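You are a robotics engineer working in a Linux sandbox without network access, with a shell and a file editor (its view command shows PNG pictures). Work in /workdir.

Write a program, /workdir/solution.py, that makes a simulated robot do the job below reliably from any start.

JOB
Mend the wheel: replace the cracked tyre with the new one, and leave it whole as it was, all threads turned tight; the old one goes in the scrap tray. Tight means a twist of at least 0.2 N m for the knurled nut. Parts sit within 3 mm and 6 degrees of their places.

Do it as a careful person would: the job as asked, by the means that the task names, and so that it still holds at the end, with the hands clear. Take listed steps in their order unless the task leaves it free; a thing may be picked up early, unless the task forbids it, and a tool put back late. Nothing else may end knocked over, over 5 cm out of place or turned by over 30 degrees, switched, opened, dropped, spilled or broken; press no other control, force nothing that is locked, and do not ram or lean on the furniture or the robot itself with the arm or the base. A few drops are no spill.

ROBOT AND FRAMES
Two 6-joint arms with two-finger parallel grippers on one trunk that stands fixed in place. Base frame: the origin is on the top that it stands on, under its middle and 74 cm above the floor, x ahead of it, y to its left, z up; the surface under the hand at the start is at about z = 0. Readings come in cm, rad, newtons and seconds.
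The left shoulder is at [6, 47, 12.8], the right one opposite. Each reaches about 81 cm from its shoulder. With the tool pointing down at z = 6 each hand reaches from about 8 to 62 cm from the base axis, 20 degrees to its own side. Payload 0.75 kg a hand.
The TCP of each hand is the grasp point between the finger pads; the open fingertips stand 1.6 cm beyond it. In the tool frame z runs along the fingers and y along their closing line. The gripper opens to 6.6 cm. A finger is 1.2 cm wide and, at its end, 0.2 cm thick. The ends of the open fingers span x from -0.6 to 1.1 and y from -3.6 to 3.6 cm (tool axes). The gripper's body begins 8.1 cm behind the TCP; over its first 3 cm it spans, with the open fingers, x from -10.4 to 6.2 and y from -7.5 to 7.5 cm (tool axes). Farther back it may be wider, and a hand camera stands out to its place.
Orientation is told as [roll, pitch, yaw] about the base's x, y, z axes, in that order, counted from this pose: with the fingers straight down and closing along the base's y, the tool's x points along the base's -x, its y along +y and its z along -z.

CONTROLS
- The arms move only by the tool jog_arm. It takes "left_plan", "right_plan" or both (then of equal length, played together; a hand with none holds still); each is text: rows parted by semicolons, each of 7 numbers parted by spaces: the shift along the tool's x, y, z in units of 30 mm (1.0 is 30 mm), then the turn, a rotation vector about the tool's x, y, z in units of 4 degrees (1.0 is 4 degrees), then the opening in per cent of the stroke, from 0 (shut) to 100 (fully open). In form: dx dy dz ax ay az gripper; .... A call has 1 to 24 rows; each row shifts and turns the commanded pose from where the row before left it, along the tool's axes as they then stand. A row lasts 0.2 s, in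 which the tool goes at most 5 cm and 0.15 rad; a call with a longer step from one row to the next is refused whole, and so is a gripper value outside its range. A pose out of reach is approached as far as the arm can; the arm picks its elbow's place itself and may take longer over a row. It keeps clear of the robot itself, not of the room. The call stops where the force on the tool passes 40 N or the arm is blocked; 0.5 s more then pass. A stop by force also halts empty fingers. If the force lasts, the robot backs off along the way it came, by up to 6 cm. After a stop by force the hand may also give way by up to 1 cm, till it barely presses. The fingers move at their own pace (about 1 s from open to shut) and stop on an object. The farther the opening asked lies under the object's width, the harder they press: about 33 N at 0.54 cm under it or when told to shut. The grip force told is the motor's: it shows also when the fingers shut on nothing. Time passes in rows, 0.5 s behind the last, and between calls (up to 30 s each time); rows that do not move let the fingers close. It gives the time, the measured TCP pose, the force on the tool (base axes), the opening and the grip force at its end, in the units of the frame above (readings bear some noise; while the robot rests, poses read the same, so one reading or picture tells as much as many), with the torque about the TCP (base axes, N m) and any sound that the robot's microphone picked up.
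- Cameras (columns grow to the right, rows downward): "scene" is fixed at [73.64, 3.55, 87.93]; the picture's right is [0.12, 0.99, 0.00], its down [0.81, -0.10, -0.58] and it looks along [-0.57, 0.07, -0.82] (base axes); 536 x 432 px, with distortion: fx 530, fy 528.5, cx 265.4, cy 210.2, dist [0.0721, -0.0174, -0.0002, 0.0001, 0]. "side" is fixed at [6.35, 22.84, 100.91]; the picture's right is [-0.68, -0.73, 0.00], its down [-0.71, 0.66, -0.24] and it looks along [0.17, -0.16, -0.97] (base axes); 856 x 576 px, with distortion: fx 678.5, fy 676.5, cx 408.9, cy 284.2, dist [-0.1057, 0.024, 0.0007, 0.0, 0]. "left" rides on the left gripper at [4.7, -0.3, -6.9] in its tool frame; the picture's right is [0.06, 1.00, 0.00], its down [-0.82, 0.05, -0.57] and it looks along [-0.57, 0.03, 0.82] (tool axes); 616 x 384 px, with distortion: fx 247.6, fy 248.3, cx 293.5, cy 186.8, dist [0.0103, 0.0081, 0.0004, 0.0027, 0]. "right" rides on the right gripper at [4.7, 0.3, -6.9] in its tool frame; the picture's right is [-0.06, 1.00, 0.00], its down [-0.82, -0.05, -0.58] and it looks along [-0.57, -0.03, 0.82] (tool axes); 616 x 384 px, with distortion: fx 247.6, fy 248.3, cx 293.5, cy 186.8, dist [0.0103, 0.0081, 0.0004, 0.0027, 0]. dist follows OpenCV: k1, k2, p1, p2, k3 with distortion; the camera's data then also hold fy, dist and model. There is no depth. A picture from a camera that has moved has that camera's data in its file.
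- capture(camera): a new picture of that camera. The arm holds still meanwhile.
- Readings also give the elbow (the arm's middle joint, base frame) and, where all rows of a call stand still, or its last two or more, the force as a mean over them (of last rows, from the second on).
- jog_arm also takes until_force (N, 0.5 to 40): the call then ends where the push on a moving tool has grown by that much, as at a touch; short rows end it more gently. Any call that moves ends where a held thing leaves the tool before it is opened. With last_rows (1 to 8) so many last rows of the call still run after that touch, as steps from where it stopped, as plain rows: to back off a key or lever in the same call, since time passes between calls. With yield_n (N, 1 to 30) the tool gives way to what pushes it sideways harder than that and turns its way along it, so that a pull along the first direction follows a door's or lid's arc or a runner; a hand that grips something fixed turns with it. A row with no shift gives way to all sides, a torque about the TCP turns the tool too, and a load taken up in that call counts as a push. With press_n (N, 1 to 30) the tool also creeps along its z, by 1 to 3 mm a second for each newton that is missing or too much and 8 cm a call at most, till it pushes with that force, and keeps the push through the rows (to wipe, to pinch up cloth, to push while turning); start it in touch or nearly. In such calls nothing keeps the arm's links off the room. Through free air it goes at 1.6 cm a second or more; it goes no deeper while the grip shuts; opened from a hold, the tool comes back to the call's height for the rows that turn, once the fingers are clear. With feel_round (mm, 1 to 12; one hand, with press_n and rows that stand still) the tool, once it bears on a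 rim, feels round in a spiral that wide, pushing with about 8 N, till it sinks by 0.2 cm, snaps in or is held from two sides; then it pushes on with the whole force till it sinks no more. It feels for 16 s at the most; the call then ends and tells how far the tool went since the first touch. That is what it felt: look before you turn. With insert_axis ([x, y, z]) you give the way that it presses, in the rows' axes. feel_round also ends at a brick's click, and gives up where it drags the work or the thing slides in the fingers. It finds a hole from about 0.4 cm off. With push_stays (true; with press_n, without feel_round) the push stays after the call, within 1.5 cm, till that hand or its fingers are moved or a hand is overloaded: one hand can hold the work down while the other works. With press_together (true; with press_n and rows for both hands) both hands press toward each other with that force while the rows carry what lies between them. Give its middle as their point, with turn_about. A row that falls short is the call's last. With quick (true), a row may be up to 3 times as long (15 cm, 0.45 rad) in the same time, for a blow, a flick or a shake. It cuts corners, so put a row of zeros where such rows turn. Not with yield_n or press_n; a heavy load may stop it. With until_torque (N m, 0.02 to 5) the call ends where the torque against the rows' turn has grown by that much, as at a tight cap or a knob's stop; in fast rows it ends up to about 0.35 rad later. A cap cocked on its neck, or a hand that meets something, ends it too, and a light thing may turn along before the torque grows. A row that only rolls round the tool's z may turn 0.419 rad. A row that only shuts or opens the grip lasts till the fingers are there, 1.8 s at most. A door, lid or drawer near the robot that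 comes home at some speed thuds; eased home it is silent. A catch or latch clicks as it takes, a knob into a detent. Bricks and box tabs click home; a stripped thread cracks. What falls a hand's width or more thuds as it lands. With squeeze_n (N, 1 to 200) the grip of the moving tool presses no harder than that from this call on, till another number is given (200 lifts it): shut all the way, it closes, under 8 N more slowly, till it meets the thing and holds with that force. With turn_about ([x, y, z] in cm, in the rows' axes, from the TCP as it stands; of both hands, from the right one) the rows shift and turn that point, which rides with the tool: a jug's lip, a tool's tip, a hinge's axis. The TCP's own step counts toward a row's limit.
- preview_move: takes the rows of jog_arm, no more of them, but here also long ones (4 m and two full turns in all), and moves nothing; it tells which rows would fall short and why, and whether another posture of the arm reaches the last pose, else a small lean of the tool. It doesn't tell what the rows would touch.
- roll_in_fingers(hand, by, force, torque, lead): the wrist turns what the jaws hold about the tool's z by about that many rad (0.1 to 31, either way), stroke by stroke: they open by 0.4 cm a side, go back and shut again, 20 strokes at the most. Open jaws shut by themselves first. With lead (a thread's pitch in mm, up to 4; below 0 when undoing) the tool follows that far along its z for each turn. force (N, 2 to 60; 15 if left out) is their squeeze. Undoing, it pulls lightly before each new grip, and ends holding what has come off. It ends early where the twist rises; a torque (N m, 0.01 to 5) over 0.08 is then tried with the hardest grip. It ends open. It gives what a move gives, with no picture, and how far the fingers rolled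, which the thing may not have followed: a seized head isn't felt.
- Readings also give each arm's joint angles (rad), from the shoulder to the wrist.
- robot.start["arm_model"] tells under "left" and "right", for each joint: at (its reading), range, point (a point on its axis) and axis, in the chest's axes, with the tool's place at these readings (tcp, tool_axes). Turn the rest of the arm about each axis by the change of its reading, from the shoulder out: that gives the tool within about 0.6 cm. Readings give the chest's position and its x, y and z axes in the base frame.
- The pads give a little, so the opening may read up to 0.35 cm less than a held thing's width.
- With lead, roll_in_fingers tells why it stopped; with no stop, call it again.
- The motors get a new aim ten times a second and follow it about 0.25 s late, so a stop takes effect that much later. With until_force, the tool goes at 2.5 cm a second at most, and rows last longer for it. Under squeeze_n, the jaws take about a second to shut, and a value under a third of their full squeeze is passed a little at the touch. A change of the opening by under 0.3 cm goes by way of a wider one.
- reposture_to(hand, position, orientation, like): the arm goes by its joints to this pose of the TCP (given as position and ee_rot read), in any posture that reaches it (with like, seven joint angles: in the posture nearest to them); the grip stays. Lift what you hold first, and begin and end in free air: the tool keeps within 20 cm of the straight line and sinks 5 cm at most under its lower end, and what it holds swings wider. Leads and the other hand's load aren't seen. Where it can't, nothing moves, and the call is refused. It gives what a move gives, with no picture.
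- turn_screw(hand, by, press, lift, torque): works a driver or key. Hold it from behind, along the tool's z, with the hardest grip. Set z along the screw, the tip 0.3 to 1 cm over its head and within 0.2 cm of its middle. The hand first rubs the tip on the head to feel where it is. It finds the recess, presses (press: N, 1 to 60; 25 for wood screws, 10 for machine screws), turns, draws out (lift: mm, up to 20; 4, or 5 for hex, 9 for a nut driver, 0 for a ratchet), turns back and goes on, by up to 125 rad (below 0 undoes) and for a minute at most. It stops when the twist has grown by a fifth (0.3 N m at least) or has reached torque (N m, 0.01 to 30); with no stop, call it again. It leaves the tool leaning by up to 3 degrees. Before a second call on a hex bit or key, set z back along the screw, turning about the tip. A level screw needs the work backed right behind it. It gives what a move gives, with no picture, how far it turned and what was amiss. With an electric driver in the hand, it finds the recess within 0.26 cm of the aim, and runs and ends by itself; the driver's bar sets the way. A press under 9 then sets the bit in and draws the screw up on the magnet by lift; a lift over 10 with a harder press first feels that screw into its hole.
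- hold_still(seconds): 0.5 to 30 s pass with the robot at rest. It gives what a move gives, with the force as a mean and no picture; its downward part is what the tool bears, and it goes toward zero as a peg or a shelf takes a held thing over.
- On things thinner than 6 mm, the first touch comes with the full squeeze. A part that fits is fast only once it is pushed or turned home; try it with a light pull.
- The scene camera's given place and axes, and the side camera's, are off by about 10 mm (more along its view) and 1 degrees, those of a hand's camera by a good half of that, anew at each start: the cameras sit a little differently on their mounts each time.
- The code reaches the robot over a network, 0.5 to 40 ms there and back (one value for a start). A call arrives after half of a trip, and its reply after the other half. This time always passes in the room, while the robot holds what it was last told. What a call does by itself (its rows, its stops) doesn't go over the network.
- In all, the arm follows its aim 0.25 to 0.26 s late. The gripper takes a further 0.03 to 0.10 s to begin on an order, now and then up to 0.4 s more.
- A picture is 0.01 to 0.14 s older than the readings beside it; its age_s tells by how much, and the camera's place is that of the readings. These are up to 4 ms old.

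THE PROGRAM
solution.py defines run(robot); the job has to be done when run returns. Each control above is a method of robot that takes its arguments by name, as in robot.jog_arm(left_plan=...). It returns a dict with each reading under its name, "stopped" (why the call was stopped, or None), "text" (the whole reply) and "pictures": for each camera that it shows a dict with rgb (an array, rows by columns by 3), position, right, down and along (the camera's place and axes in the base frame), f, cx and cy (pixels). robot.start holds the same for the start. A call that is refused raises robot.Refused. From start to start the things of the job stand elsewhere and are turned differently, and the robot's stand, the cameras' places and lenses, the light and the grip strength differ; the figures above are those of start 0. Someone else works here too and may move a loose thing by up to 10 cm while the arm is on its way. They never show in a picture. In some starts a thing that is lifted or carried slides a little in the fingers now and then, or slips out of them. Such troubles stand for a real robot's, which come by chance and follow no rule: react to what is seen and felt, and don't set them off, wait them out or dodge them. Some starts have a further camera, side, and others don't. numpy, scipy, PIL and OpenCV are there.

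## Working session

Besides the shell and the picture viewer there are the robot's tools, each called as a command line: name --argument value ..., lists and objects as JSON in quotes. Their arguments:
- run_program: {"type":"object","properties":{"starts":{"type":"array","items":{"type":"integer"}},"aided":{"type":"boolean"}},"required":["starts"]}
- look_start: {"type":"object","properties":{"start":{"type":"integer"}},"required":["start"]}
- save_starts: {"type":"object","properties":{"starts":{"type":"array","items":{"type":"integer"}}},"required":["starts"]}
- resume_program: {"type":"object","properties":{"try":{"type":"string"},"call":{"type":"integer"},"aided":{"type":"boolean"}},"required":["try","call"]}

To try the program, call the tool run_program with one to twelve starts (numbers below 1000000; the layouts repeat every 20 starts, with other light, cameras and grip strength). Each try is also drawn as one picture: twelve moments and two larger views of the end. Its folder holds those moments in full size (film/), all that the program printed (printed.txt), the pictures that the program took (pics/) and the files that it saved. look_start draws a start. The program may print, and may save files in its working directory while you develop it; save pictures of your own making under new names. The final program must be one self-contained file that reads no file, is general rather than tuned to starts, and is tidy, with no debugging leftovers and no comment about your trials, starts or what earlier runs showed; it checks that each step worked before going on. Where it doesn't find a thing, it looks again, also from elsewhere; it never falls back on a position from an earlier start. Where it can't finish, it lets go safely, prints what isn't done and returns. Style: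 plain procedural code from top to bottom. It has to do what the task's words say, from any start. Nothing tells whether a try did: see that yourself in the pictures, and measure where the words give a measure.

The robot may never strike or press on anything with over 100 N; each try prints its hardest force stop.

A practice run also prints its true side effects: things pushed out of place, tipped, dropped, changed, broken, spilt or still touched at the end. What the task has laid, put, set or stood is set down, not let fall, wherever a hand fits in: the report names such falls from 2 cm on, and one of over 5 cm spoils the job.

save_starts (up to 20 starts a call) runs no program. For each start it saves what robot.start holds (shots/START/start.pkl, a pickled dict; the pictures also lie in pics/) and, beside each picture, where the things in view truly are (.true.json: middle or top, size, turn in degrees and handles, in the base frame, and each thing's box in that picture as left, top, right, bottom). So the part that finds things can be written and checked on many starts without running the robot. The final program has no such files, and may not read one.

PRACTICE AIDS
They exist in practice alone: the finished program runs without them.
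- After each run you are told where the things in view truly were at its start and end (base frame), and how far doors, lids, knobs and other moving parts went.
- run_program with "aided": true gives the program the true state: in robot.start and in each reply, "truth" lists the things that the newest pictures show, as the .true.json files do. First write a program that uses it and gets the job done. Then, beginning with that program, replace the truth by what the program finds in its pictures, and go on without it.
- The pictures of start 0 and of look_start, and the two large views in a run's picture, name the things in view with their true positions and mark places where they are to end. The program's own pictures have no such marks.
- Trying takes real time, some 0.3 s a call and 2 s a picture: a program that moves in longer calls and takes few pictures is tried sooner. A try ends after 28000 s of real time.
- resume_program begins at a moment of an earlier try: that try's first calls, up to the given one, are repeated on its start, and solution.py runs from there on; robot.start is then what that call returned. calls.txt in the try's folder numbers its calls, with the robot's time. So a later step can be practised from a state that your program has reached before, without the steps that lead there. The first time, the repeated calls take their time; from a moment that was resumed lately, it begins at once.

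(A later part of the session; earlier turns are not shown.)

View /workdir/v/m.png

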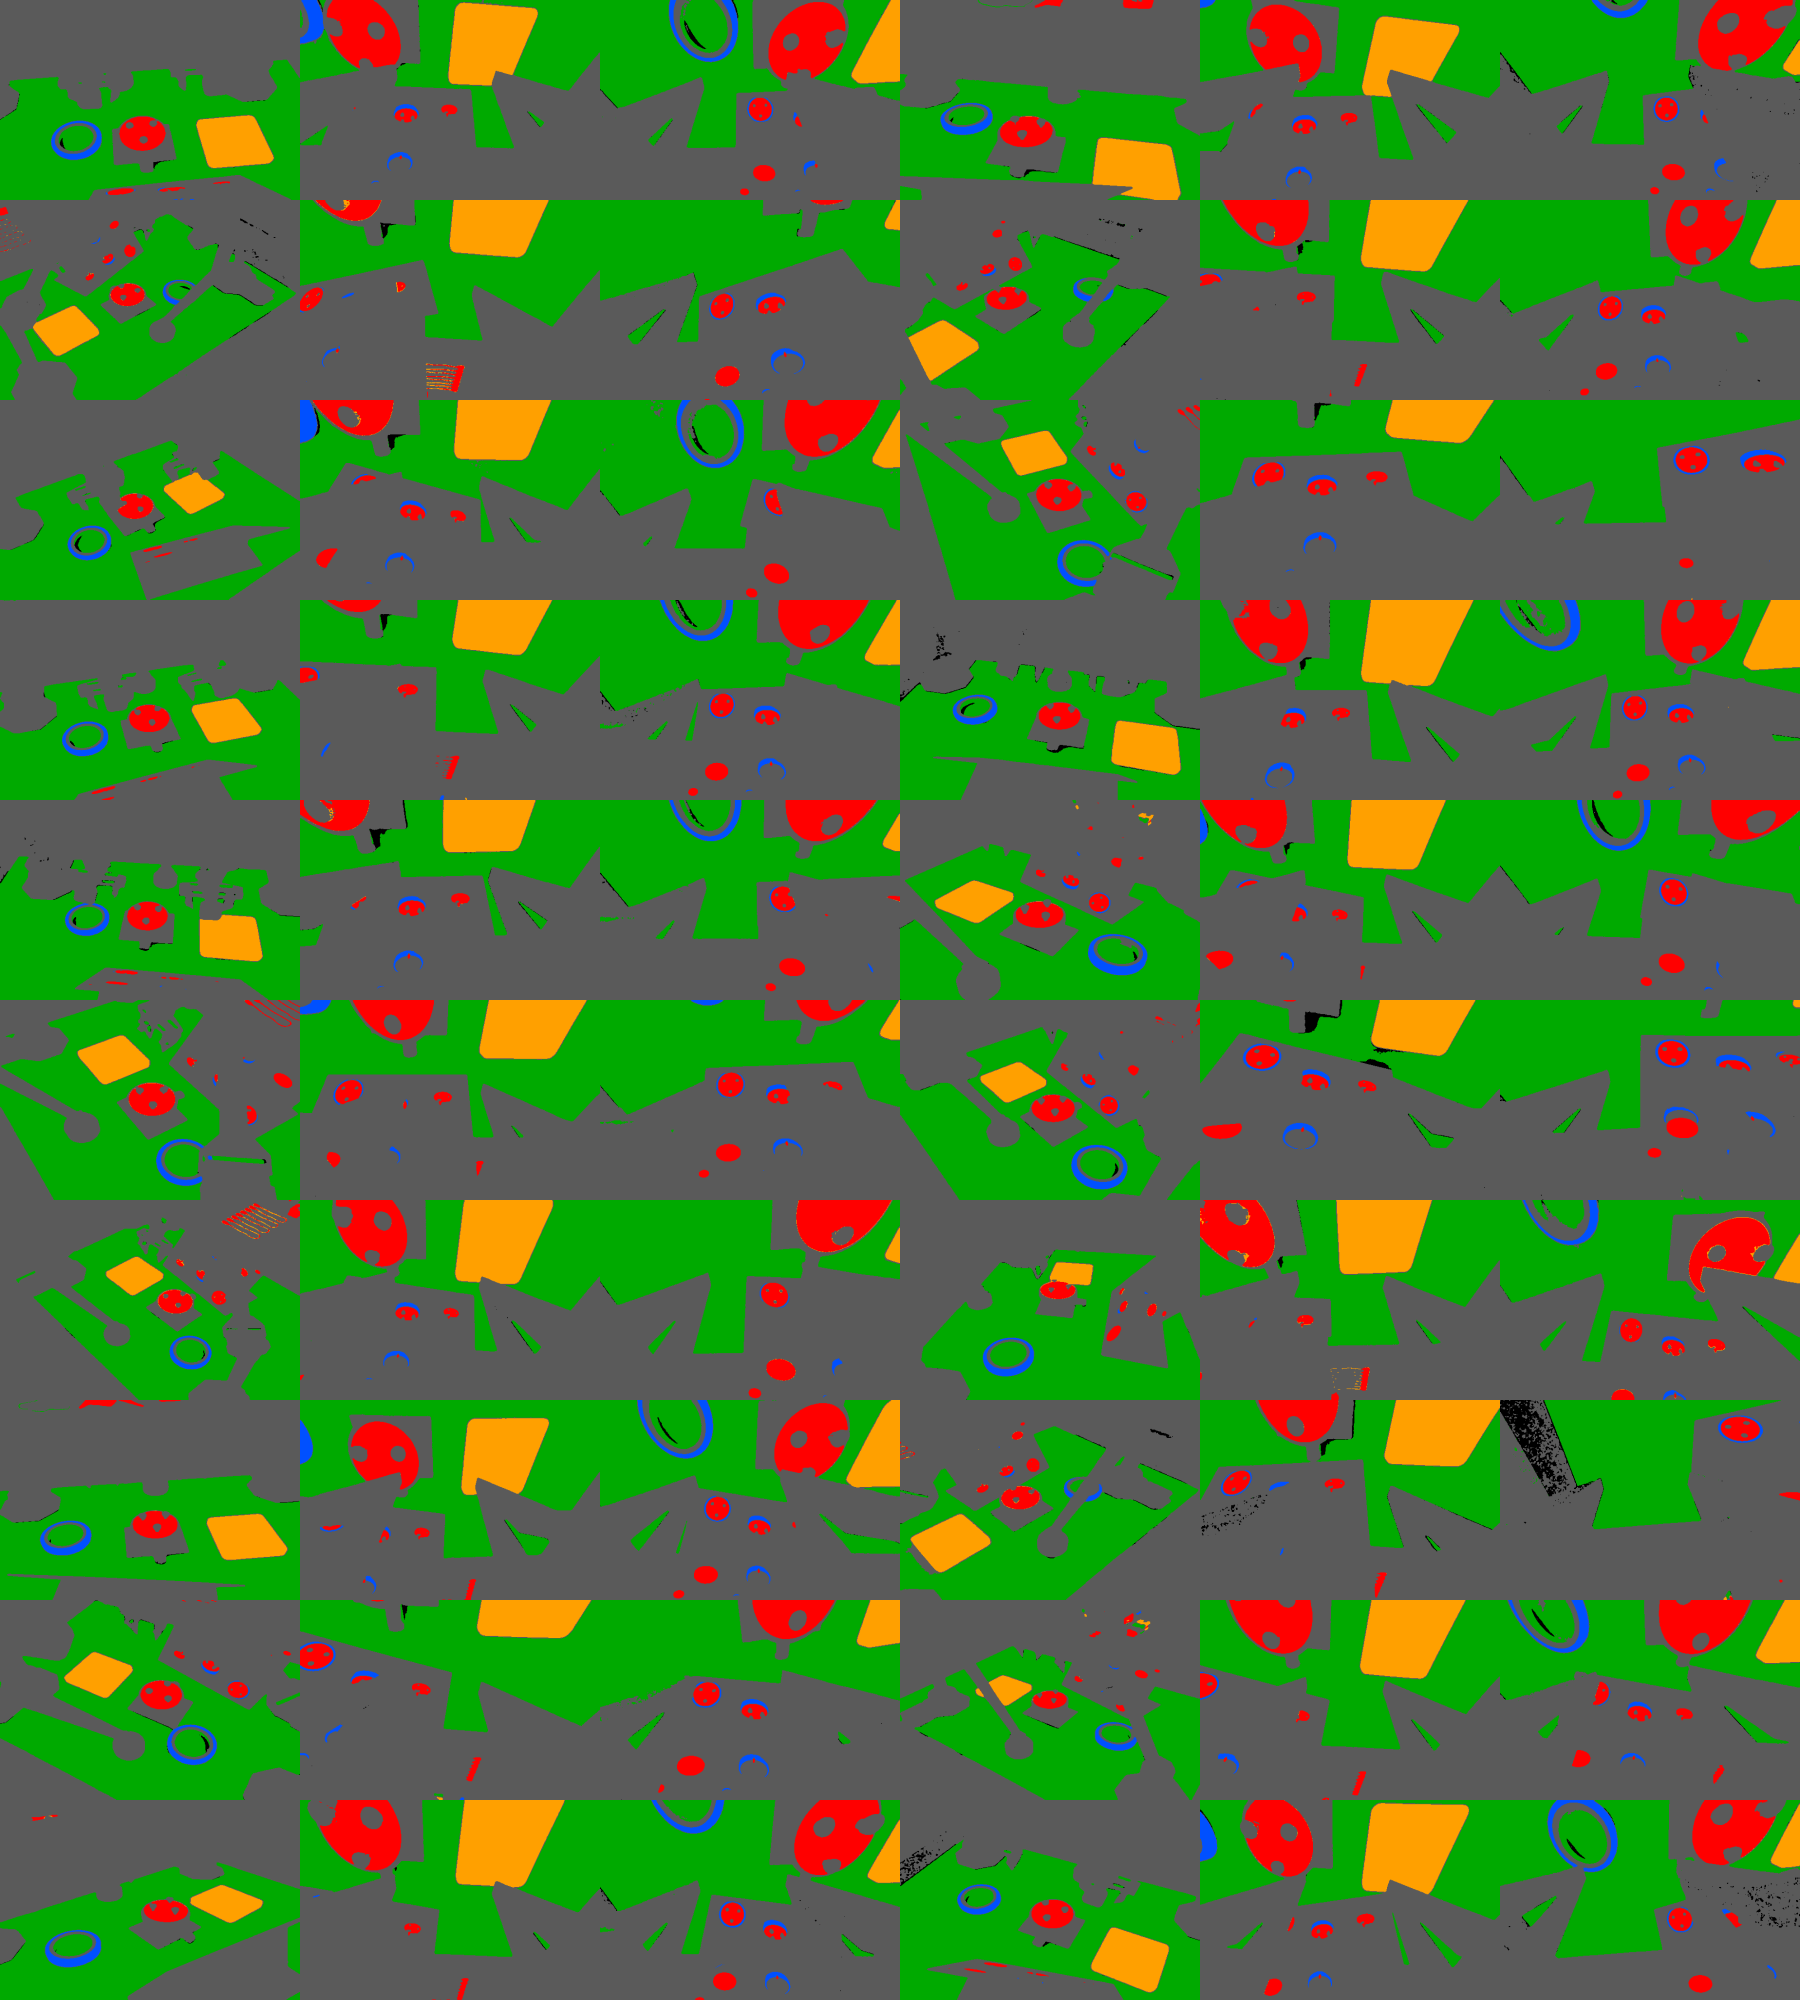

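```bash
cd /workdir && ls && cat build.sh && wc -l src/*.py exp/*.py && cat src/a_geom.py src/b_pic.py
```

```text
D.pkl
D2.pkl
__pycache__
a1.py
a2.py
a3.py
a4.py
a5.py
a6.py
a7.py
build.sh
exp
g0.npy
g1.npy
mont.py
mounts.pkl
ov.py
pics
runs
shots
solution.py
src
start0
t1.py
t2.py
t3.py
t4.py
t5.py
v
vis0.py
#!/bin/bash
cat src/[a-e]_*.py src/dbg.py exp/common.py "$@" > solution.py; python3 -m py_compile solution.py
   75 src/a_geom.py
  140 src/b_pic.py
   49 src/c_fingers.py
   87 src/d_arm.py
   40 src/dbg.py
   85 src/e_move.py
   37 src/f_parts.py
   77 src/g_find.py
   45 exp/base.py
  102 exp/common.py
   18 exp/e1.py
   22 exp/e2.py
   25 exp/e3.py
   23 exp/e4.py
   33 exp/e5.py
   20 exp/e6.py
   25 exp/e7.py
   23 exp/e8.py
   20 exp/e9.py
  946 total
from types import SimpleNamespace

import cv2
import numpy as np
from numpy.linalg import inv, norm
from scipy.spatial.transform import Rotation

UP = np.array([0.0, 0.0, 1.0])
FINGERS_DOWN = np.diag([-1.0, 1.0, -1.0])


# ---------------------------------------------------------------- poses (4 x 4, cm and rad)

def frame(R=np.eye(3), p=(0, 0, 0)):
    T = np.eye(4)
    T[:3, :3], T[:3, 3] = R, p
    return T


def shift(x=0.0, y=0.0, z=0.0):
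    return frame(p=(x, y, z))


def turn(rotvec):
    return cv2.Rodrigues(np.array(rotvec, float))[0]


def turn_of(R):
    return Rotation.from_matrix(R).as_rotvec()


def twist(v):
    return frame(turn(v[3:]), v[:3])


def untwist(T):
    return np.r_[T[:3, 3], turn_of(T[:3, :3])]


def apply(T, points):
    return np.asarray(points) @ T[:3, :3].T + T[:3, 3]


def difference(A, B):
    """Shift and turn, in the axes both are given in, that take pose B to pose A."""
    return np.r_[A[:3, 3] - B[:3, 3], turn_of(A[:3, :3] @ B[:3, :3].T)]


def displaced(T, d):
    return frame(turn(d[3:]) @ T[:3, :3], T[:3, 3] + d[:3])


def flat(p, yaw=0.0):
    return frame(turn(yaw * UP), p)


def hand_pose(p, yaw, lean=0.0):
    """Fingers down, the camera looking toward yaw; a lean turns the camera further down."""
    return frame(turn(yaw * UP) @ turn([0, lean, 0]) @ FINGERS_DOWN, p)


def heading(angle):
    return np.array([np.cos(angle), np.sin(angle), 0.0])


def bearing(v):
    return np.arctan2(v[1], v[0])


def wrapped(angle, period=2 * np.pi):
    return (angle + period / 2) % period - period / 2


def tilt_of(T):
    return np.arccos(min(1.0, abs(T[2, 2])))


# ---------------------------------------------------------------- pictures

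def camera_pose(pic):
    u, _, vt = np.linalg.svd(np.array([pic["right"], pic["down"], pic["along"]]).T)
    return frame(u @ vt, pic["position"])


def project(pic, points):
    """Pixels of points that are given in the camera's frame."""
    k1, k2, p1, p2, k3 = pic.get("dist", np.zeros(5))
    z = np.maximum(points[..., 2], 1e-2)
    x, y = points[..., 0] / z, points[..., 1] / z
    r2 = np.minimum(x * x + y * y, 3.0)
    s = 1 + r2 * (k1 + r2 * (k2 + r2 * k3))
    u = x * s + 2 * p1 * x * y + p2 * (r2 + 2 * np.minimum(x * x, 3.0))
    v = y * s + p1 * (r2 + 2 * np.minimum(y * y, 3.0)) + 2 * p2 * x * y
    return np.stack([pic["f"] * u + pic["cx"], pic.get("fy", pic["f"]) * v + pic["cy"]], -1)


def sample(image, uv):
    shape = uv.shape[:-1]
    uv = np.clip(uv, -1e4, 1e4).astype("f4").reshape(shape[0], -1, 2)
    values = cv2.remap(image, uv, None, cv2.INTER_LINEAR, borderMode=cv2.BORDER_REPLICATE)
    return values.reshape(shape + image.shape[2:])


def in_picture(pic, uv, margin=2):
    rows, columns = pic["rgb"].shape[:2]
    u, v = uv[..., 0], uv[..., 1]
    return (u > margin) & (u < columns - 1 - margin) & (v > margin) & (v < rows - 1 - margin)


def layers(pic):
    """The picture as single values in which the parts' edges stand out."""
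    if "layers" not in pic:
        r, g, b = cv2.split(cv2.GaussianBlur(pic["rgb"].astype("f4"), (0, 0), 0.6))
        light = (r + g + b) / 3
        pic["layers"] = {"light": light, "dark": -light, "red": r - g, "not red": g - r,
                         "blue": b - r, "not blue": r - b}
    return pic["layers"]


def find_edges(image, uv, normal, reach):
    """How far along each normal the image falls most steeply, and by how much."""
    steps = np.arange(-reach - 1.5, reach + 1.51, 0.5)
    values = sample(image, uv[:, None] + normal[:, None] * steps[None, :, None])
    fall, steps = values[:, :-4] - values[:, 4:], steps[2:-2]
    peak = (fall[:, 1:-1] >= fall[:, :-2]) & (fall[:, 1:-1] > fall[:, 2:])
    score = np.where(peak, fall[:, 1:-1], 0) * np.exp(-0.5 * (steps[1:-1] / (1.2 * reach)) ** 2)
    i, k = np.arange(len(uv)), np.argmax(score, 1) + 1
    a, b, c = fall[i, k - 1], fall[i, k], fall[i, k + 1]
    fine = np.clip(0.5 * (a - c) / np.minimum(a - 2 * b + c, -1e-6), -1, 1)
    return steps[k] + 0.5 * fine, np.where(peak[i, k - 1], b, 0)


def edge(layer, least, points, along, outward):
    """A piece of outline: the layer falls by at least `least` across it, going outward."""
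    return SimpleNamespace(layer=layer, least=least, points=points,
                           along=np.broadcast_to(along, points.shape),
                           outward=np.broadcast_to(outward, points.shape))


def circle(centre, radius, count):
    angles = (np.arange(count) + 0.5) * 2 * np.pi / count
    outward = np.c_[np.cos(angles), np.sin(angles), np.zeros(count)]
    return np.asarray(centre, float) + radius * outward, outward


def rim(layer, least, centre, radius, count, eye=None, facing=None):
    """A level circle; with `facing`, only the part whose wall faces the eye, or faces away."""
    points, outward = circle(centre, radius, count)
    if facing is not None:
        keep = (np.sum((eye - points) * outward, 1) > 0) == facing
        points, outward = points[keep], outward[keep]
    return edge(layer, least, points, np.cross(UP, outward), outward)


def match_edges(pic, T, edges, reach):
    """Model points, their edge normals, the edge pixels found, and how many were looked for."""
    found, sought = [(np.zeros((0, 3)), np.zeros((0, 2)), np.zeros((0, 2)))], 0
    for e in edges:
        if len(e.points) == 0:
            continue
        uv = project(pic, apply(T, e.points))
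        along = project(pic, apply(T, e.points + 0.01 * e.along)) - uv
        normal = np.c_[along[:, 1], -along[:, 0]] / (norm(along, axis=1)[:, None] + 1e-12)
        outward = project(pic, apply(T, e.points + 0.01 * e.outward)) - uv
        normal *= np.sign(np.sum(outward * normal, 1))[:, None]
        offset, fall = find_edges(layers(pic)[e.layer], uv, normal, reach)
        pixel = uv + normal * offset[:, None]
        seen, good = in_picture(pic, uv), in_picture(pic, pixel) & (fall > e.least)
        if "hidden" in pic:
            seen &= sample(pic["hidden"], uv) == 0
            good &= sample(pic["hidden"], pixel) == 0
        good &= seen
        sought += seen.sum()
        found.append((e.points[good], normal[good], pixel[good]))
    return [np.concatenate(part) for part in zip(*found)] + [sought]


def fit_pose(views, outline, guess, spread, reaches):
    """Pose of a thing whose outline(eye, pic) lies on the edges in all (picture, camera pose) views.

    `spread` tells how far it may be from the guess: shifts and turns in the thing's own axes.
    """
    T = guess
    prior = np.diag(1 / np.asarray(spread, float) ** 2)
    for reach in reaches:
        matches = []
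        for pic, camera in views:
            seen = inv(camera) @ T
            matches.append(match_edges(pic, seen, outline(inv(seen)[:3, 3], pic), reach))
        scale = max(0.35, reach / 5)
        for _ in range(4):
            info, pull, misses = np.zeros((6, 6)), np.zeros(6), []
            for (pic, camera), (points, normal, pixel, _) in zip(views, matches):
                seen = inv(camera) @ T
                uv = project(pic, apply(seen, points))
                slope = np.stack([np.sum((project(pic, apply(seen, points + 1e-4 * axis)) - uv) * normal, 1)
                                  for axis in np.eye(3)], 1) * 1e4
                J = np.c_[slope, np.cross(points, slope)]
                miss = np.sum((uv - pixel) * normal, 1)
                weight = 1 / (1 + (miss / scale) ** 2) ** 2 / (2.5 * scale) ** 2
                info += J.T @ (J * weight[:, None])
                pull += J.T @ (weight * miss)
                misses.append(miss)
            T = T @ twist(-np.linalg.solve(info + prior, pull + prior @ untwist(inv(guess) @ T)))
    hits = int(np.sum(np.abs(np.concatenate(misses)) < 0.9))
    sought = sum(m[3] for m in matches)
    return SimpleNamespace(pose=T, hits=hits, share=hits / max(sought, 1), info=info)


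def hide(pic, points, grow=2):
    """Marks as hidden what lies behind the hull of these points of the camera's frame."""
    mask = pic.setdefault("hidden", np.zeros(pic["rgb"].shape[:2], "u1"))
    hull = cv2.convexHull(np.clip(project(pic, points), -3000, 3000).round().astype("i4"))
    cv2.fillConvexPoly(mask, hull, 255)
    cv2.polylines(mask, [hull], True, 255, 2 * grow + 1)
```

```bash
cd /workdir && cat src/c_fingers.py src/d_arm.py src/e_move.py
```

```text
# ---------------------------------------------------------------- the fingers as the hand's camera sees them

# Straight edges of the finger on the tool's +y side, y counted from its pad: start, direction.
NEAR_EDGE = np.array([[0.838, 0.173, 1.6], [0.199, 0.439, -1.0]])
TIP_EDGE = np.array([[0.0, 0.009, 1.6], [1.0, -0.062, -0.069]])
FAR_EDGE = np.array([[-0.146, -0.006, 1.6], [-0.363, 0.100, -1.0]])


def finger_line(line, distances, gap, side):
    return (line[0] + np.outer(distances, line[1]) + [0, gap / 2, 0]) * [1, side, 1]


def finger_outline(eye, pic):
    edges = []
    for side in (1, -1):
        for line, distances, outward in ((NEAR_EDGE, np.linspace(0.15, 3.3, 30), [1, 0, 0]),
                                         (TIP_EDGE, np.linspace(-0.05, 0.4, 6), [0, -side, 0]),
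                                         (FAR_EDGE, np.linspace(0.15, 5.5, 30), [0, -side, 0])):
            points = finger_line(line, distances, pic["gap"], side)
            edges.append(edge("dark", 8, points, line[1] * [1, side, 1], outward))
    return edges


def hide_fingers(pic, mount):
    for side in (1, -1):
        near = finger_line(NEAR_EDGE, [0, 3.0], pic["gap"], side)
        far = finger_line(FAR_EDGE, [0, 7.0], pic["gap"], side)
        tip = finger_line(NEAR_EDGE, [0], pic["gap"] - 0.35, side)
        root = np.vstack([near[1:], far[1:]])
        hide(pic, apply(inv(mount), np.vstack([near, far, tip])))
        hide(pic, apply(inv(mount), np.vstack([root, root + [0, 9 * side, 0]])))


def fit_mount(pics, given):
    """Where the camera truly sits on the hand, from the fingers' edges at several openings."""
    views = [(pic, given) for pic in pics]
    spread = [1, 1, 1, 0.02, 0.02, 0.02]
    guesses = [frame(p=given[:3, :3] @ [x, y, z]) for z in (0, -1.2, 1.2)
               for x, y in ((0, 0), (0.7, 0), (-0.7, 0), (0, 0.7), (0, -0.7))]
    best = None
    for guess in guesses:
        fit = fit_pose(views, finger_outline, guess, spread, (20, 12, 6, 3, 2, 2))
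        if best is None or fit.hits > best.hits:
            best = fit
        if best.share > 0.85:
            break
    return inv(best.pose) @ given, best.share


# ---------------------------------------------------------------- the arms: where the hand truly is

JOINTS = [0, 1, 3, 4, 5, 6]
# How far the real arm may differ from its model: six joint offsets, the shift of its foot,
# the lengths of upper arm and forearm, and the sag of shoulder and elbow.
ERROR_SPREAD = np.r_[np.radians([1.5, 1.5, 2.0, 3.5, 2.5, 2.5]), 1.0, 1.0, 0.25, 0.15, 0.15, 0.005, 0.005]


def make_arm(start, name):
    model, chest = start["arm_model"][name], np.array(start["chest position"])
    axes = np.array(model["axis"])[JOINTS]
    u, _, vt = np.linalg.svd(np.array(model["tool_axes"]).T)
    points = np.array(model["point"])[JOINTS] + chest
    return SimpleNamespace(
        name=name, side=np.sign(points[0, 1]), at=np.array(model["at"])[JOINTS], points=points,
        axes=axes / norm(axes, axis=1)[:, None], tool=frame(u @ vt, np.array(model["tcp"]) + chest),
        limits=np.array(model["range"])[JOINTS], shoulder=points[1], errors=np.zeros(len(ERROR_SPREAD)),
        sightings=[], residue=np.zeros(6), lag=np.zeros(6), opening=100, mount=None)


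def forward(arm, q):
    """Tool pose, Jacobian and joint places that the model gives for these joint angles."""
    T, axes, points = np.eye(4), [], []
    for axis, point, angle in zip(arm.axes, arm.points, q - arm.at):
        axes.append(T[:3, :3] @ axis)
        points.append(apply(T, point))
        R = turn(axis * angle)
        T = T @ frame(R, point - R @ point)
    T, axes, points = T @ arm.tool, np.array(axes), np.array(points)
    return T, np.vstack([np.cross(axes, T[:3, 3] - points).T, axes.T]), points


def real_forward(arm, q, errors):
    T, J, points = forward(arm, q + errors[:6])
    upper, fore = points[2] - points[1], points[4] - points[2]
    sag = errors[11] * J[:, 1] * norm((upper + fore)[:2]) / 50 + errors[12] * J[:, 2] * norm(fore[:2]) / 30
    stretch = errors[9] * upper / norm(upper) + errors[10] * fore / norm(fore)
    return displaced(T, sag + np.r_[errors[6:9] + stretch, 0, 0, 0]), J


def solve_joints(model, T, q):
    """Joint angles near q at which model(q) gives the pose T, or None."""
    for _ in range(60):
        reached, J = model(q)[:2]
        miss = difference(T, reached)
        if norm(miss[:3]) < 1e-3 and norm(miss[3:]) < 1e-4:
            return q
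        step = np.linalg.solve(J + 1e-9 * np.eye(6), miss)
        q = q + step * min(1.0, 0.3 / np.abs(step).max())
    return None


def take_reading(arm, reply):
    R = Rotation.from_euler("xyz", reply[arm.name + "_ee_rot"]).as_matrix() @ FINGERS_DOWN
    arm.read = frame(R, reply[arm.name + "_position"])
    q = np.array(reply[arm.name + "_joint angles"])[JOINTS]
    finer = solve_joints(lambda q: forward(arm, q), arm.read, q)
    arm.q = finer if finer is not None and np.abs(finer - q).max() < 0.01 else q
    arm.gap = reply[arm.name + "_finger_gap"]
    arm.grip_force = reply[arm.name + "_finger_force"]
    arm.force = np.array(reply[arm.name + "_ft_force"])


def true_pose(arm, q=None):
    return displaced(real_forward(arm, arm.q if q is None else q, arm.errors)[0], arm.residue)


def joints_for(arm, T, q=None):
    aim = displaced(T, -arm.residue)
    return solve_joints(lambda q: real_forward(arm, q, arm.errors), aim, arm.q if q is None else q)


def learn(arm, T, spread):
    """Takes in that the hand was seen at pose T, and fits the arm's errors to all such sightings."""
    arm.sightings = arm.sightings[:8] + arm.sightings[8:][-16:] + [(arm.q, T, np.asarray(spread))]

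    def misses(errors):
        return np.concatenate([difference(real_forward(arm, q, errors)[0], seen) / s
                               for q, seen, s in arm.sightings] + [errors / ERROR_SPREAD])

    for _ in range(2 if len(arm.sightings) < 4 else 1):
        now = misses(arm.errors)
        J = np.array([(misses(arm.errors + 1e-3 * step) - now) * 1e3 for step in np.diag(ERROR_SPREAD)]).T
        arm.errors = arm.errors - np.linalg.lstsq(J, now, rcond=None)[0] * ERROR_SPREAD
    arm.residue = difference(T, real_forward(arm, arm.q, arm.errors)[0])


# ---------------------------------------------------------------- moving

def call(job, control, **arguments):
    reply = getattr(job.robot, control)(**arguments)
    for arm in job.arms.values():
        take_reading(arm, reply)
    job.reply = reply
    DEBUG(job, control, arguments)
    return reply


def rows_between(A, B, opening, step=3.0, angle=0.13, count=None):
    rotvec = turn_of(A[:3, :3].T @ B[:3, :3])
    way = B[:3, 3] - A[:3, 3]
    count = count or int(max(1, np.ceil(norm(way) / step), np.ceil(norm(rotvec) / angle)))
    return [np.r_[(A[:3, :3] @ turn(rotvec * i / count)).T @ way / count / 3,
                  np.degrees(rotvec) / count / 4, opening] for i in range(count)]


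def play(job, arm, rows, **options):
    for first in range(0, len(rows), 24):
        plan = "; ".join(" ".join(f"{v:.5f}" for v in row) for row in rows[first:first + 24])
        reply = call(job, "jog_arm", **{arm.name + "_plan": plan}, **options)
        if reply["stopped"]:
            break
    return reply


def still_rows(arm, count):
    return [np.r_[np.zeros(6), arm.opening]] * count


def friction(arm):
    """How far each joint trails its command while it moves; the shoulder's share grows with the reach."""
    return 1e-3 * np.array([1.5, 0.25 * norm((arm.read[:3, 3] - arm.shoulder)[:2]), 5.5, 2.0, 2.0, 1.5])


def move(job, arm, T, step=3.0, touching=False, **options):
    """One straight move of the hand to the true pose T, with the joints' friction taken up beforehand.

    In free air what the hand falls short is made good by the next move. While touching it is not:
    the soft arm then presses in step with how far its aim lies beyond what it touches.
    """
    before, goal = arm.q, joints_for(arm, T)
    (A, first), (B, last) = forward(arm, arm.aim)[:2], forward(arm, goal)[:2]
    way, trail = difference(B, A), friction(arm)
    rates = [np.linalg.solve(J, way) for J in (first, last)]
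    leads = [np.where(np.abs(rate) > 0.002, np.sign(rate) * trail - arm.lag, 0) for rate in rates]
    ahead, end = forward(arm, arm.aim + leads[0])[0], forward(arm, goal + leads[1])[0]
    reply = play(job, arm, rows_between(A, ahead, arm.opening) + rows_between(ahead, end, arm.opening, step),
                 **options)
    if reply["stopped"]:
        arm.aim, arm.lag = arm.q, np.zeros(6)
    elif touching:
        arm.aim, arm.lag = goal, arm.lag + leads[1]
    else:
        moved = (np.abs(arm.q - before) > 0.004) & (np.abs(rates[1]) > 0.004)
        left = np.clip(arm.lag + leads[1] + goal - arm.q, -trail, trail)
        arm.aim, arm.lag = arm.q, np.where(moved, np.sign(rates[1]) * trail, left)
    return reply


def settle(job, arm, T, within=0.08, tries=8):
    for _ in range(tries):
        miss = difference(T, true_pose(arm))
        if norm(miss[:2]) < within and abs(miss[2]) < 2 * within and norm(miss[3:]) < 0.012:
            break
        move(job, arm, T)


def set_fingers(job, arm, gap, **options):
    arm.opening = float(np.clip(gap / 6.6 * 100, 0, 100))
    return play(job, arm, still_rows(arm, 1), **options)


def picture(job, arm):
    pic = job.robot.capture(camera=arm.name)["pictures"][arm.name]
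    pic["gap"] = arm.gap
    if arm.mount is not None:
        hide_fingers(pic, arm.mount)
        pic["pose"] = true_pose(arm) @ arm.mount
    DEBUG(job, "picture", dict(arm=arm, pic=pic))
    return pic
```

```bash
cd /workdir && cat src/f_parts.py src/g_find.py src/dbg.py exp/common.py
```

```text
# ---------------------------------------------------------------- the parts, each in its own axes from the middle of its foot

NUT_HEIGHT, NUT_RADIUS, NUT_BORE, COLLAR_RADIUS, PITCH = 2.69, 1.322, 0.424, 0.8, 0.125
PLATE_RADIUS, PLATE_THICKNESS, HOLE_RADIUS = 6.6, 0.5, 0.5
TYRE_RADIUS, TYRE_HEIGHT, RING_RADIUS = 7.6, 3.0, 6.4
TRAY_HALF, TRAY_HEIGHT, TRAY_FLOOR = 9.5, 3.0, 0.4
STUDS = [4.0 * heading(angle) for angle in np.radians([0, 120, 240])]
TYRE_SEAT, PLATE_SEAT, NUT_SEAT, THREAD_TOP, STUD_TOP = 5.8, 8.8, 9.3, 10.0, 10.6


def nut_outline(eye, pic):
    top = NUT_HEIGHT * UP
    return [rim("dark", 3, top, NUT_BORE, 24), rim("dark", 5, top, NUT_RADIUS, 48, eye, False)]


def plate_outline(eye, pic):
    top = PLATE_THICKNESS * UP
    holes = [rim("not red", 15, stud + top, HOLE_RADIUS, 20) for stud in STUDS]
    return [rim("red", 15, top, PLATE_RADIUS, 160, eye, False)] + holes


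def new_tyre_outline(eye, pic):
    return [rim("not blue", 15, TYRE_HEIGHT * UP, RING_RADIUS, 160),
            rim("blue", 15, 2.5 * UP, TYRE_RADIUS, 120, eye, False)]


def wheel_outline(nuts):
    """The outline of the wheel with its plate on, and with nuts screwed home on these studs."""
    def outline(eye, pic):
        edges = [rim("red", 15, NUT_SEAT * UP, PLATE_RADIUS, 160, eye, False)]
        for k in nuts:
            top = STUDS[k] + (NUT_SEAT + NUT_HEIGHT) * UP
            edges += [rim("dark", 5, top, NUT_BORE, 24), rim("not red", 15, top, NUT_RADIUS, 48, eye, False)]
        return edges
    return outline


# ---------------------------------------------------------------- finding things

def colours(pic):
    """Which pixels have the colour of the plate, the tray, the new tyre or the table, and which none."""
    if "colours" not in pic:
        r, g, b = cv2.split(np.log(cv2.GaussianBlur(pic["rgb"].astype("f4"), (0, 0), 0.8) + 8))
        u, v = r - g, b - g
        masks = {"red": (u > 0.3) & (v > -0.55 * u), "orange": (u > 0.25) & (v <= -0.55 * u),
                 "blue": (v - u > 0.35) & (v > 0.1), "table": (u < -0.04) & (v < -0.02) & (u + v < -0.2)}
        masks["grey"] = ~np.any(list(masks.values()), 0)
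        masks["table"] &= g > np.log(45)
        pic["colours"] = {name: mask.astype("f4") for name, mask in masks.items()}
    return pic["colours"]


def colour_at(pic, colour, points):
    """Whether the picture has the colour at these points, and whether it shows them at all."""
    local = apply(inv(pic["pose"]), points)
    uv = project(pic, local)
    shown = in_picture(pic, uv) & (local[..., 2] > 0.5 * norm(local, axis=-1))
    if "hidden" in pic:
        shown &= sample(pic["hidden"], uv) == 0
    return sample(colours(pic)[colour], uv) * shown, shown.astype("f4")


def grid(centre, half, cell):
    steps = np.arange(-round(half / cell), round(half / cell) + 1) * cell
    return np.stack(np.meshgrid(steps, steps, [0.0], indexing="ij"), -1)[:, :, 0] + centre


def find_discs(pic, colour, z, has, has_not, centre, within, cell=0.25):
    """Scores and middles, best first, of level patterns of rings that have a colour and rings that have not."""
    size = max(outer for _, outer in has + has_not)
    points = grid([centre[0], centre[1], z], within + size, cell)
    there, shown = colour_at(pic, colour, points)
    radius = norm(grid(np.zeros(3), size, cell), axis=-1)
    score = 0
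    for sign, rings in ((1, has), (-1, has_not)):
        kernel = sum((radius >= inner) & (radius <= outer) for inner, outer in rings).astype("f4")
        hits, seen = (cv2.filter2D(image.astype("f4"), -1, kernel / kernel.sum()) for image in (there, shown))
        score = score + sign * hits / (seen + 0.1)
    score[norm(points[..., :2] - np.asarray(centre)[:2], axis=-1) > within] = -1
    found = []
    while len(found) < 6 and score.max() > 0.25:
        best = np.unravel_index(np.argmax(score), score.shape)
        found.append((float(score[best]), points[best] * [1, 1, 0]))
        score[norm(points - points[best], axis=-1) < has[-1][1]] = -1
    return found


def find_plates(pic, z, centre, within):
    return find_discs(pic, "red", z + PLATE_THICKNESS, [(5.2, 6.5), (0, 2.5)], [(6.9, 8.5)], centre, within)


def find_new_tyres(pic, z, centre, within):
    return find_discs(pic, "blue", z + 2.8, [(6.5, 7.5)], [(2.5, 6.1), (9.0, 10.0)], centre, within)


def find_trays(pic, centre, within):
    return find_discs(pic, "orange", 2.0, [(7.0, 9.5)], [(11.0, 14.0)], centre, within)


def find_nuts(pic, z, centre, within):
    return find_discs(pic, "grey", z + NUT_HEIGHT, [(0, 1.25)], [(1.6, 2.4)], centre, within, 0.12)


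def stud_bearing(pic, centre, z):
    """The bearing, up to a third of a turn, at which three patches break the red of the plate."""
    angles = np.radians(np.arange(0, 120, 2.0))
    spots = np.array([[circle(centre + z * UP + 4 * heading(a + third), 0.3, 6)[0]
                       for third in np.radians([0, 120, 240])] for a in angles])
    red, shown = colour_at(pic, "red", spots)
    breaks = (shown - red).sum((1, 2)) / (shown.sum((1, 2)) + 1)
    peaks = np.where(breaks > 0.7 * breaks.max(), breaks, 0)
    return np.angle(np.sum(peaks * np.exp(3j * angles))) / 3


import pickle, os, sys, copy, time
np.set_printoptions(precision=2, suppress=True, linewidth=200)
_F = [None]
PICS = []
def say(*a):
    if _F[0] is None: _F[0] = open('dbg.txt', 'w')
    print(*a, file=_F[0], flush=True)
def dg(v): return np.r_[v[:3], np.degrees(v[3:])]
_N = [0]
def DEBUG(job, control, a):
    _N[0] += 1
    if control == 'picture':
        pic = {k: v for k, v in a['pic'].items() if k not in ('layers', 'hidden')}
        arm = a['arm']
        rec = dict(n=_N[0], pic=pic, tag=getattr(job, 'tag', ''))
        if arm is not None: rec.update(h=arm.name, q=arm.q, mount=arm.mount, true=true_pose(arm))
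        os.makedirs('pk', exist_ok=True); pickle.dump(rec, open('pk/%04d.pkl' % _N[0], 'wb'))
        say('#%d picture' % _N[0], arm.name if arm else '')
        return
    r = job.reply
    h = a.get('hand') or ('left' if 'left_plan' in a else 'right' if 'right_plan' in a else getattr(job, 'lasth', 'left'))
    job.lasth = h
    arm = job.arms[h]; T = true_pose(arm)
    opts = {k: v for k, v in a.items() if not k.endswith('_plan') and k != 'hand'}
    extra = [l for l in r['text'].split('\n') if not l.startswith(('clock', 'left_', 'right_', 'chest', 'left joints', 'right joints'))]
    say('#%d t=%.1f %s %s' % (_N[0], r['clock'], control[:4], h[0]), T[:3, 3], 'yaw %.1f' % np.degrees(bearing(-T[:3, 0])), 'lean', np.degrees(T[:2, 2]), 'F', arm.force, 'T', r[h + '_ft_torque'], 'gap', arm.gap, arm.grip_force, opts or '', ' | '.join(l for l in extra if not l.startswith('stops so far')))
def save_state(job, name):
    d = {k: v for k, v in vars(job).items() if k not in ('robot', 'reply')}
    pickle.dump(d, open(name + '.pkl', 'wb')); say('STATE', name, 'after call', _N[0])
def load_state(robot, path):
    job = SimpleNamespace(**pickle.load(open('/workdir/runs/' + path + '.pkl', 'rb'))); job.robot = robot
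    for a in job.arms.values(): a.lag = getattr(a, 'lag', np.zeros(6))
    call(job, 'hold_still', seconds=0.5)
    for a in job.arms.values(): a.aim = getattr(a, 'aim', a.q)
    return job
def true_things(job, name=None):
    t = job.robot.capture(camera='scene').get('truth') or []; _N[0] += 1
    return [(x['name'][:9], x.get('centre'), x.get('yaw'), x.get('tilt')) for x in t if 'centre' in x and (name is None or name in x['name'])]


STUDS = [4.0 * heading(a) for a in np.radians([0, 120, 240])]
def wheel_outline(nuts):
    def outline(eye, pic):
        E = [rim('red', 20, [0, 0, 9.3], 6.6, 160, eye, False)]
        for k in nuts:
            c = STUDS[k] + [0, 0, 11.99]
            E += [rim('dark', 6, c, 0.424, 24), rim('not red', 20, c, 1.322, 48, eye, False)]
        return E
    return outline
def look(job, arm, outline, wide=False, spread=None):
    pic = picture(job, arm)
    best = None
    for dx, dy in ([(x, y) for x in (0, -1.5, 1.5) for y in (0, -1.5, 1.5)] if wide else [(0, 0)]):
        fit = fit_pose([(pic, pic['pose'])], outline, job.wheel @ shift(dx, dy), spread or ([2, 2, 2, .08, .08, .08] if wide else [.4, .4, .4, .02, .02, .02]), (30, 20, 12, 6, 4, 2, 2) if wide else (10, 6, 3, 2, 2))
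        if best is None or fit.hits > best.hits: best = fit
    T = job.wheel @ inv(best.pose) @ true_pose(arm)
    say('   look', best.hits, '%.2f' % best.share, dg(difference(T, true_pose(arm))))
    if best.share > 0.5: learn(arm, T, [.05, .05, .05, .003, .003, .003])
    return pic
def travel(job, arm, p, yaw, lean=0):
    move(job, arm, hand_pose(p, yaw, lean))
def begin(robot):
    job = SimpleNamespace(robot=robot, arms={n: make_arm(robot.start, n) for n in ('left', 'right')})
    for arm in job.arms.values(): take_reading(arm, robot.start)
    W = np.array([t for t in robot.start['truth'] if t['name'] == 'clamp plate'][0]['centre']) * [1, 1, 0]
    job.wheel = frame(p=W)
    job.truth = {t['name']: np.array(t.get('centre', t.get('top'))) for t in robot.start['truth']}
    for arm in job.arms.values():
        travel(job, arm, [22, 28 * arm.side, 24], -1.0 * arm.side)
        pics = []
        for g in (6.6, 4.5, 2.6):
            set_fingers(job, arm, g); pics.append(picture(job, arm))
        arm.mount, share = fit_mount(pics, inv(arm.read) @ camera_pose(pics[-1]))
        say('mount', dg(untwist(arm.mount)), share)
        arm.opening = 100
    for arm in job.arms.values():
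        yaw = bearing(W - arm.shoulder)
        for i, (back, z, lean) in enumerate(((7, 18, 0), (5, 15, 0))):
            travel(job, arm, W - back * heading(yaw) + z * UP, yaw, lean)
            look(job, arm, wheel_outline([0, 1, 2]), i == 0)
        say('errors', np.degrees(arm.errors[:6]), arm.errors[6:])
        travel(job, arm, [22, 28 * arm.side, 24], -1.0 * arm.side)
    return job
def roll_rows(arm, q6):
    """Rows that turn the wrist alone to the joint angle q6."""
    J = forward(arm, arm.q)[1]
    angle = (q6 - arm.q[5]) * np.sign(J[3:, 5] @ arm.read[:3, 2])
    n = int(np.ceil(abs(angle) / 0.41))
    return [np.r_[0, 0, 0, 0, 0, np.degrees(angle) / n / 4, arm.opening]] * n
def ccw(arm): return np.sign(forward(arm, arm.q)[1][5, 5])
def yaw_of(T): return bearing(-T[:3, 0])
def upright(arm, p): return hand_pose(p, yaw_of(true_pose(arm)))
def open_row(arm, gap):
    arm.opening = gap / 6.6 * 100
    return still_rows(arm, 1)
def unscrew(job, arm, k, nuts, turns=6.3, span=2.6):
    W = job.wheel[:3, 3]; c = W + STUDS[k]; yaw = bearing(W - arm.shoulder)
    arm.opening = 4.4 / 6.6 * 100
    travel(job, arm, c + 15.5 * UP, yaw); settle(job, arm, hand_pose(c + 14.5 * UP, yaw), .2, 3)
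    look(job, arm, wheel_outline(nuts))
    s = ccw(arm); done = 0
    play(job, arm, roll_rows(arm, -s * span))
    while True:
        settle(job, arm, upright(arm, c + (11.9 + done / 2 / np.pi * .125) * UP), .15, 5)
        set_fingers(job, arm, 0, squeeze_n=25 if done == 0 else 12)
        q = arm.q[5]
        last = turns * 2 * np.pi - done < 2 * span
        play(job, arm, roll_rows(arm, s * span if not last else max(q * s + turns * 2 * np.pi - done, 0) * s))
        done += s * (arm.q[5] - q)
        say('done', done, arm.q)
        if last: break
        play(job, arm, open_row(arm, 4.0) + roll_rows(arm, -s * span))
    picture(job, arm)
    say(true_things(job, 'nut'))
    T = true_pose(arm)
    move(job, arm, shift(z=3.5) @ T, step=.4, until_force=15)
    picture(job, arm)
    say(true_things(job, 'nut'))
def put(job, arm, p, yaw, gap, tcp_z):
    T = true_pose(arm); p = np.array(p, float)
    move(job, arm, shift(z=max(0, 17 - T[2, 3])) @ T)
    travel(job, arm, p + 17 * UP, yaw)
    travel(job, arm, p + (tcp_z + 2) * UP, yaw)
    settle(job, arm, hand_pose(p + (tcp_z + 1) * UP, yaw), .3, 3)
    picture(job, arm)
    move(job, arm, hand_pose(p + (tcp_z - 1) * UP, yaw), step=.15, until_force=4)
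    picture(job, arm)
    set_fingers(job, arm, gap)
    travel(job, arm, p + (tcp_z + 5) * UP, yaw)
    picture(job, arm)
    travel(job, arm, p + 17 * UP, yaw)
    picture(job, arm)
def rise(job, arm, z, **kw):
    T = true_pose(arm); goal = shift(z=z - T[2, 3]) @ T
    for _ in range(4):
        if true_pose(arm)[2, 3] > z - .4: break
        r = move(job, arm, goal, **kw)
        if r['stopped']: break
def old_outline(eye, pic): return [rim('light', 20, [0, 0, 8.8], 6.4, 160)]
def tyre_outline(eye, pic): return [rim('not blue', 20, [0, 0, 3.0], 6.4, 160), rim('blue', 20, [0, 0, 2.6], 7.6, 160, eye, False)]
```

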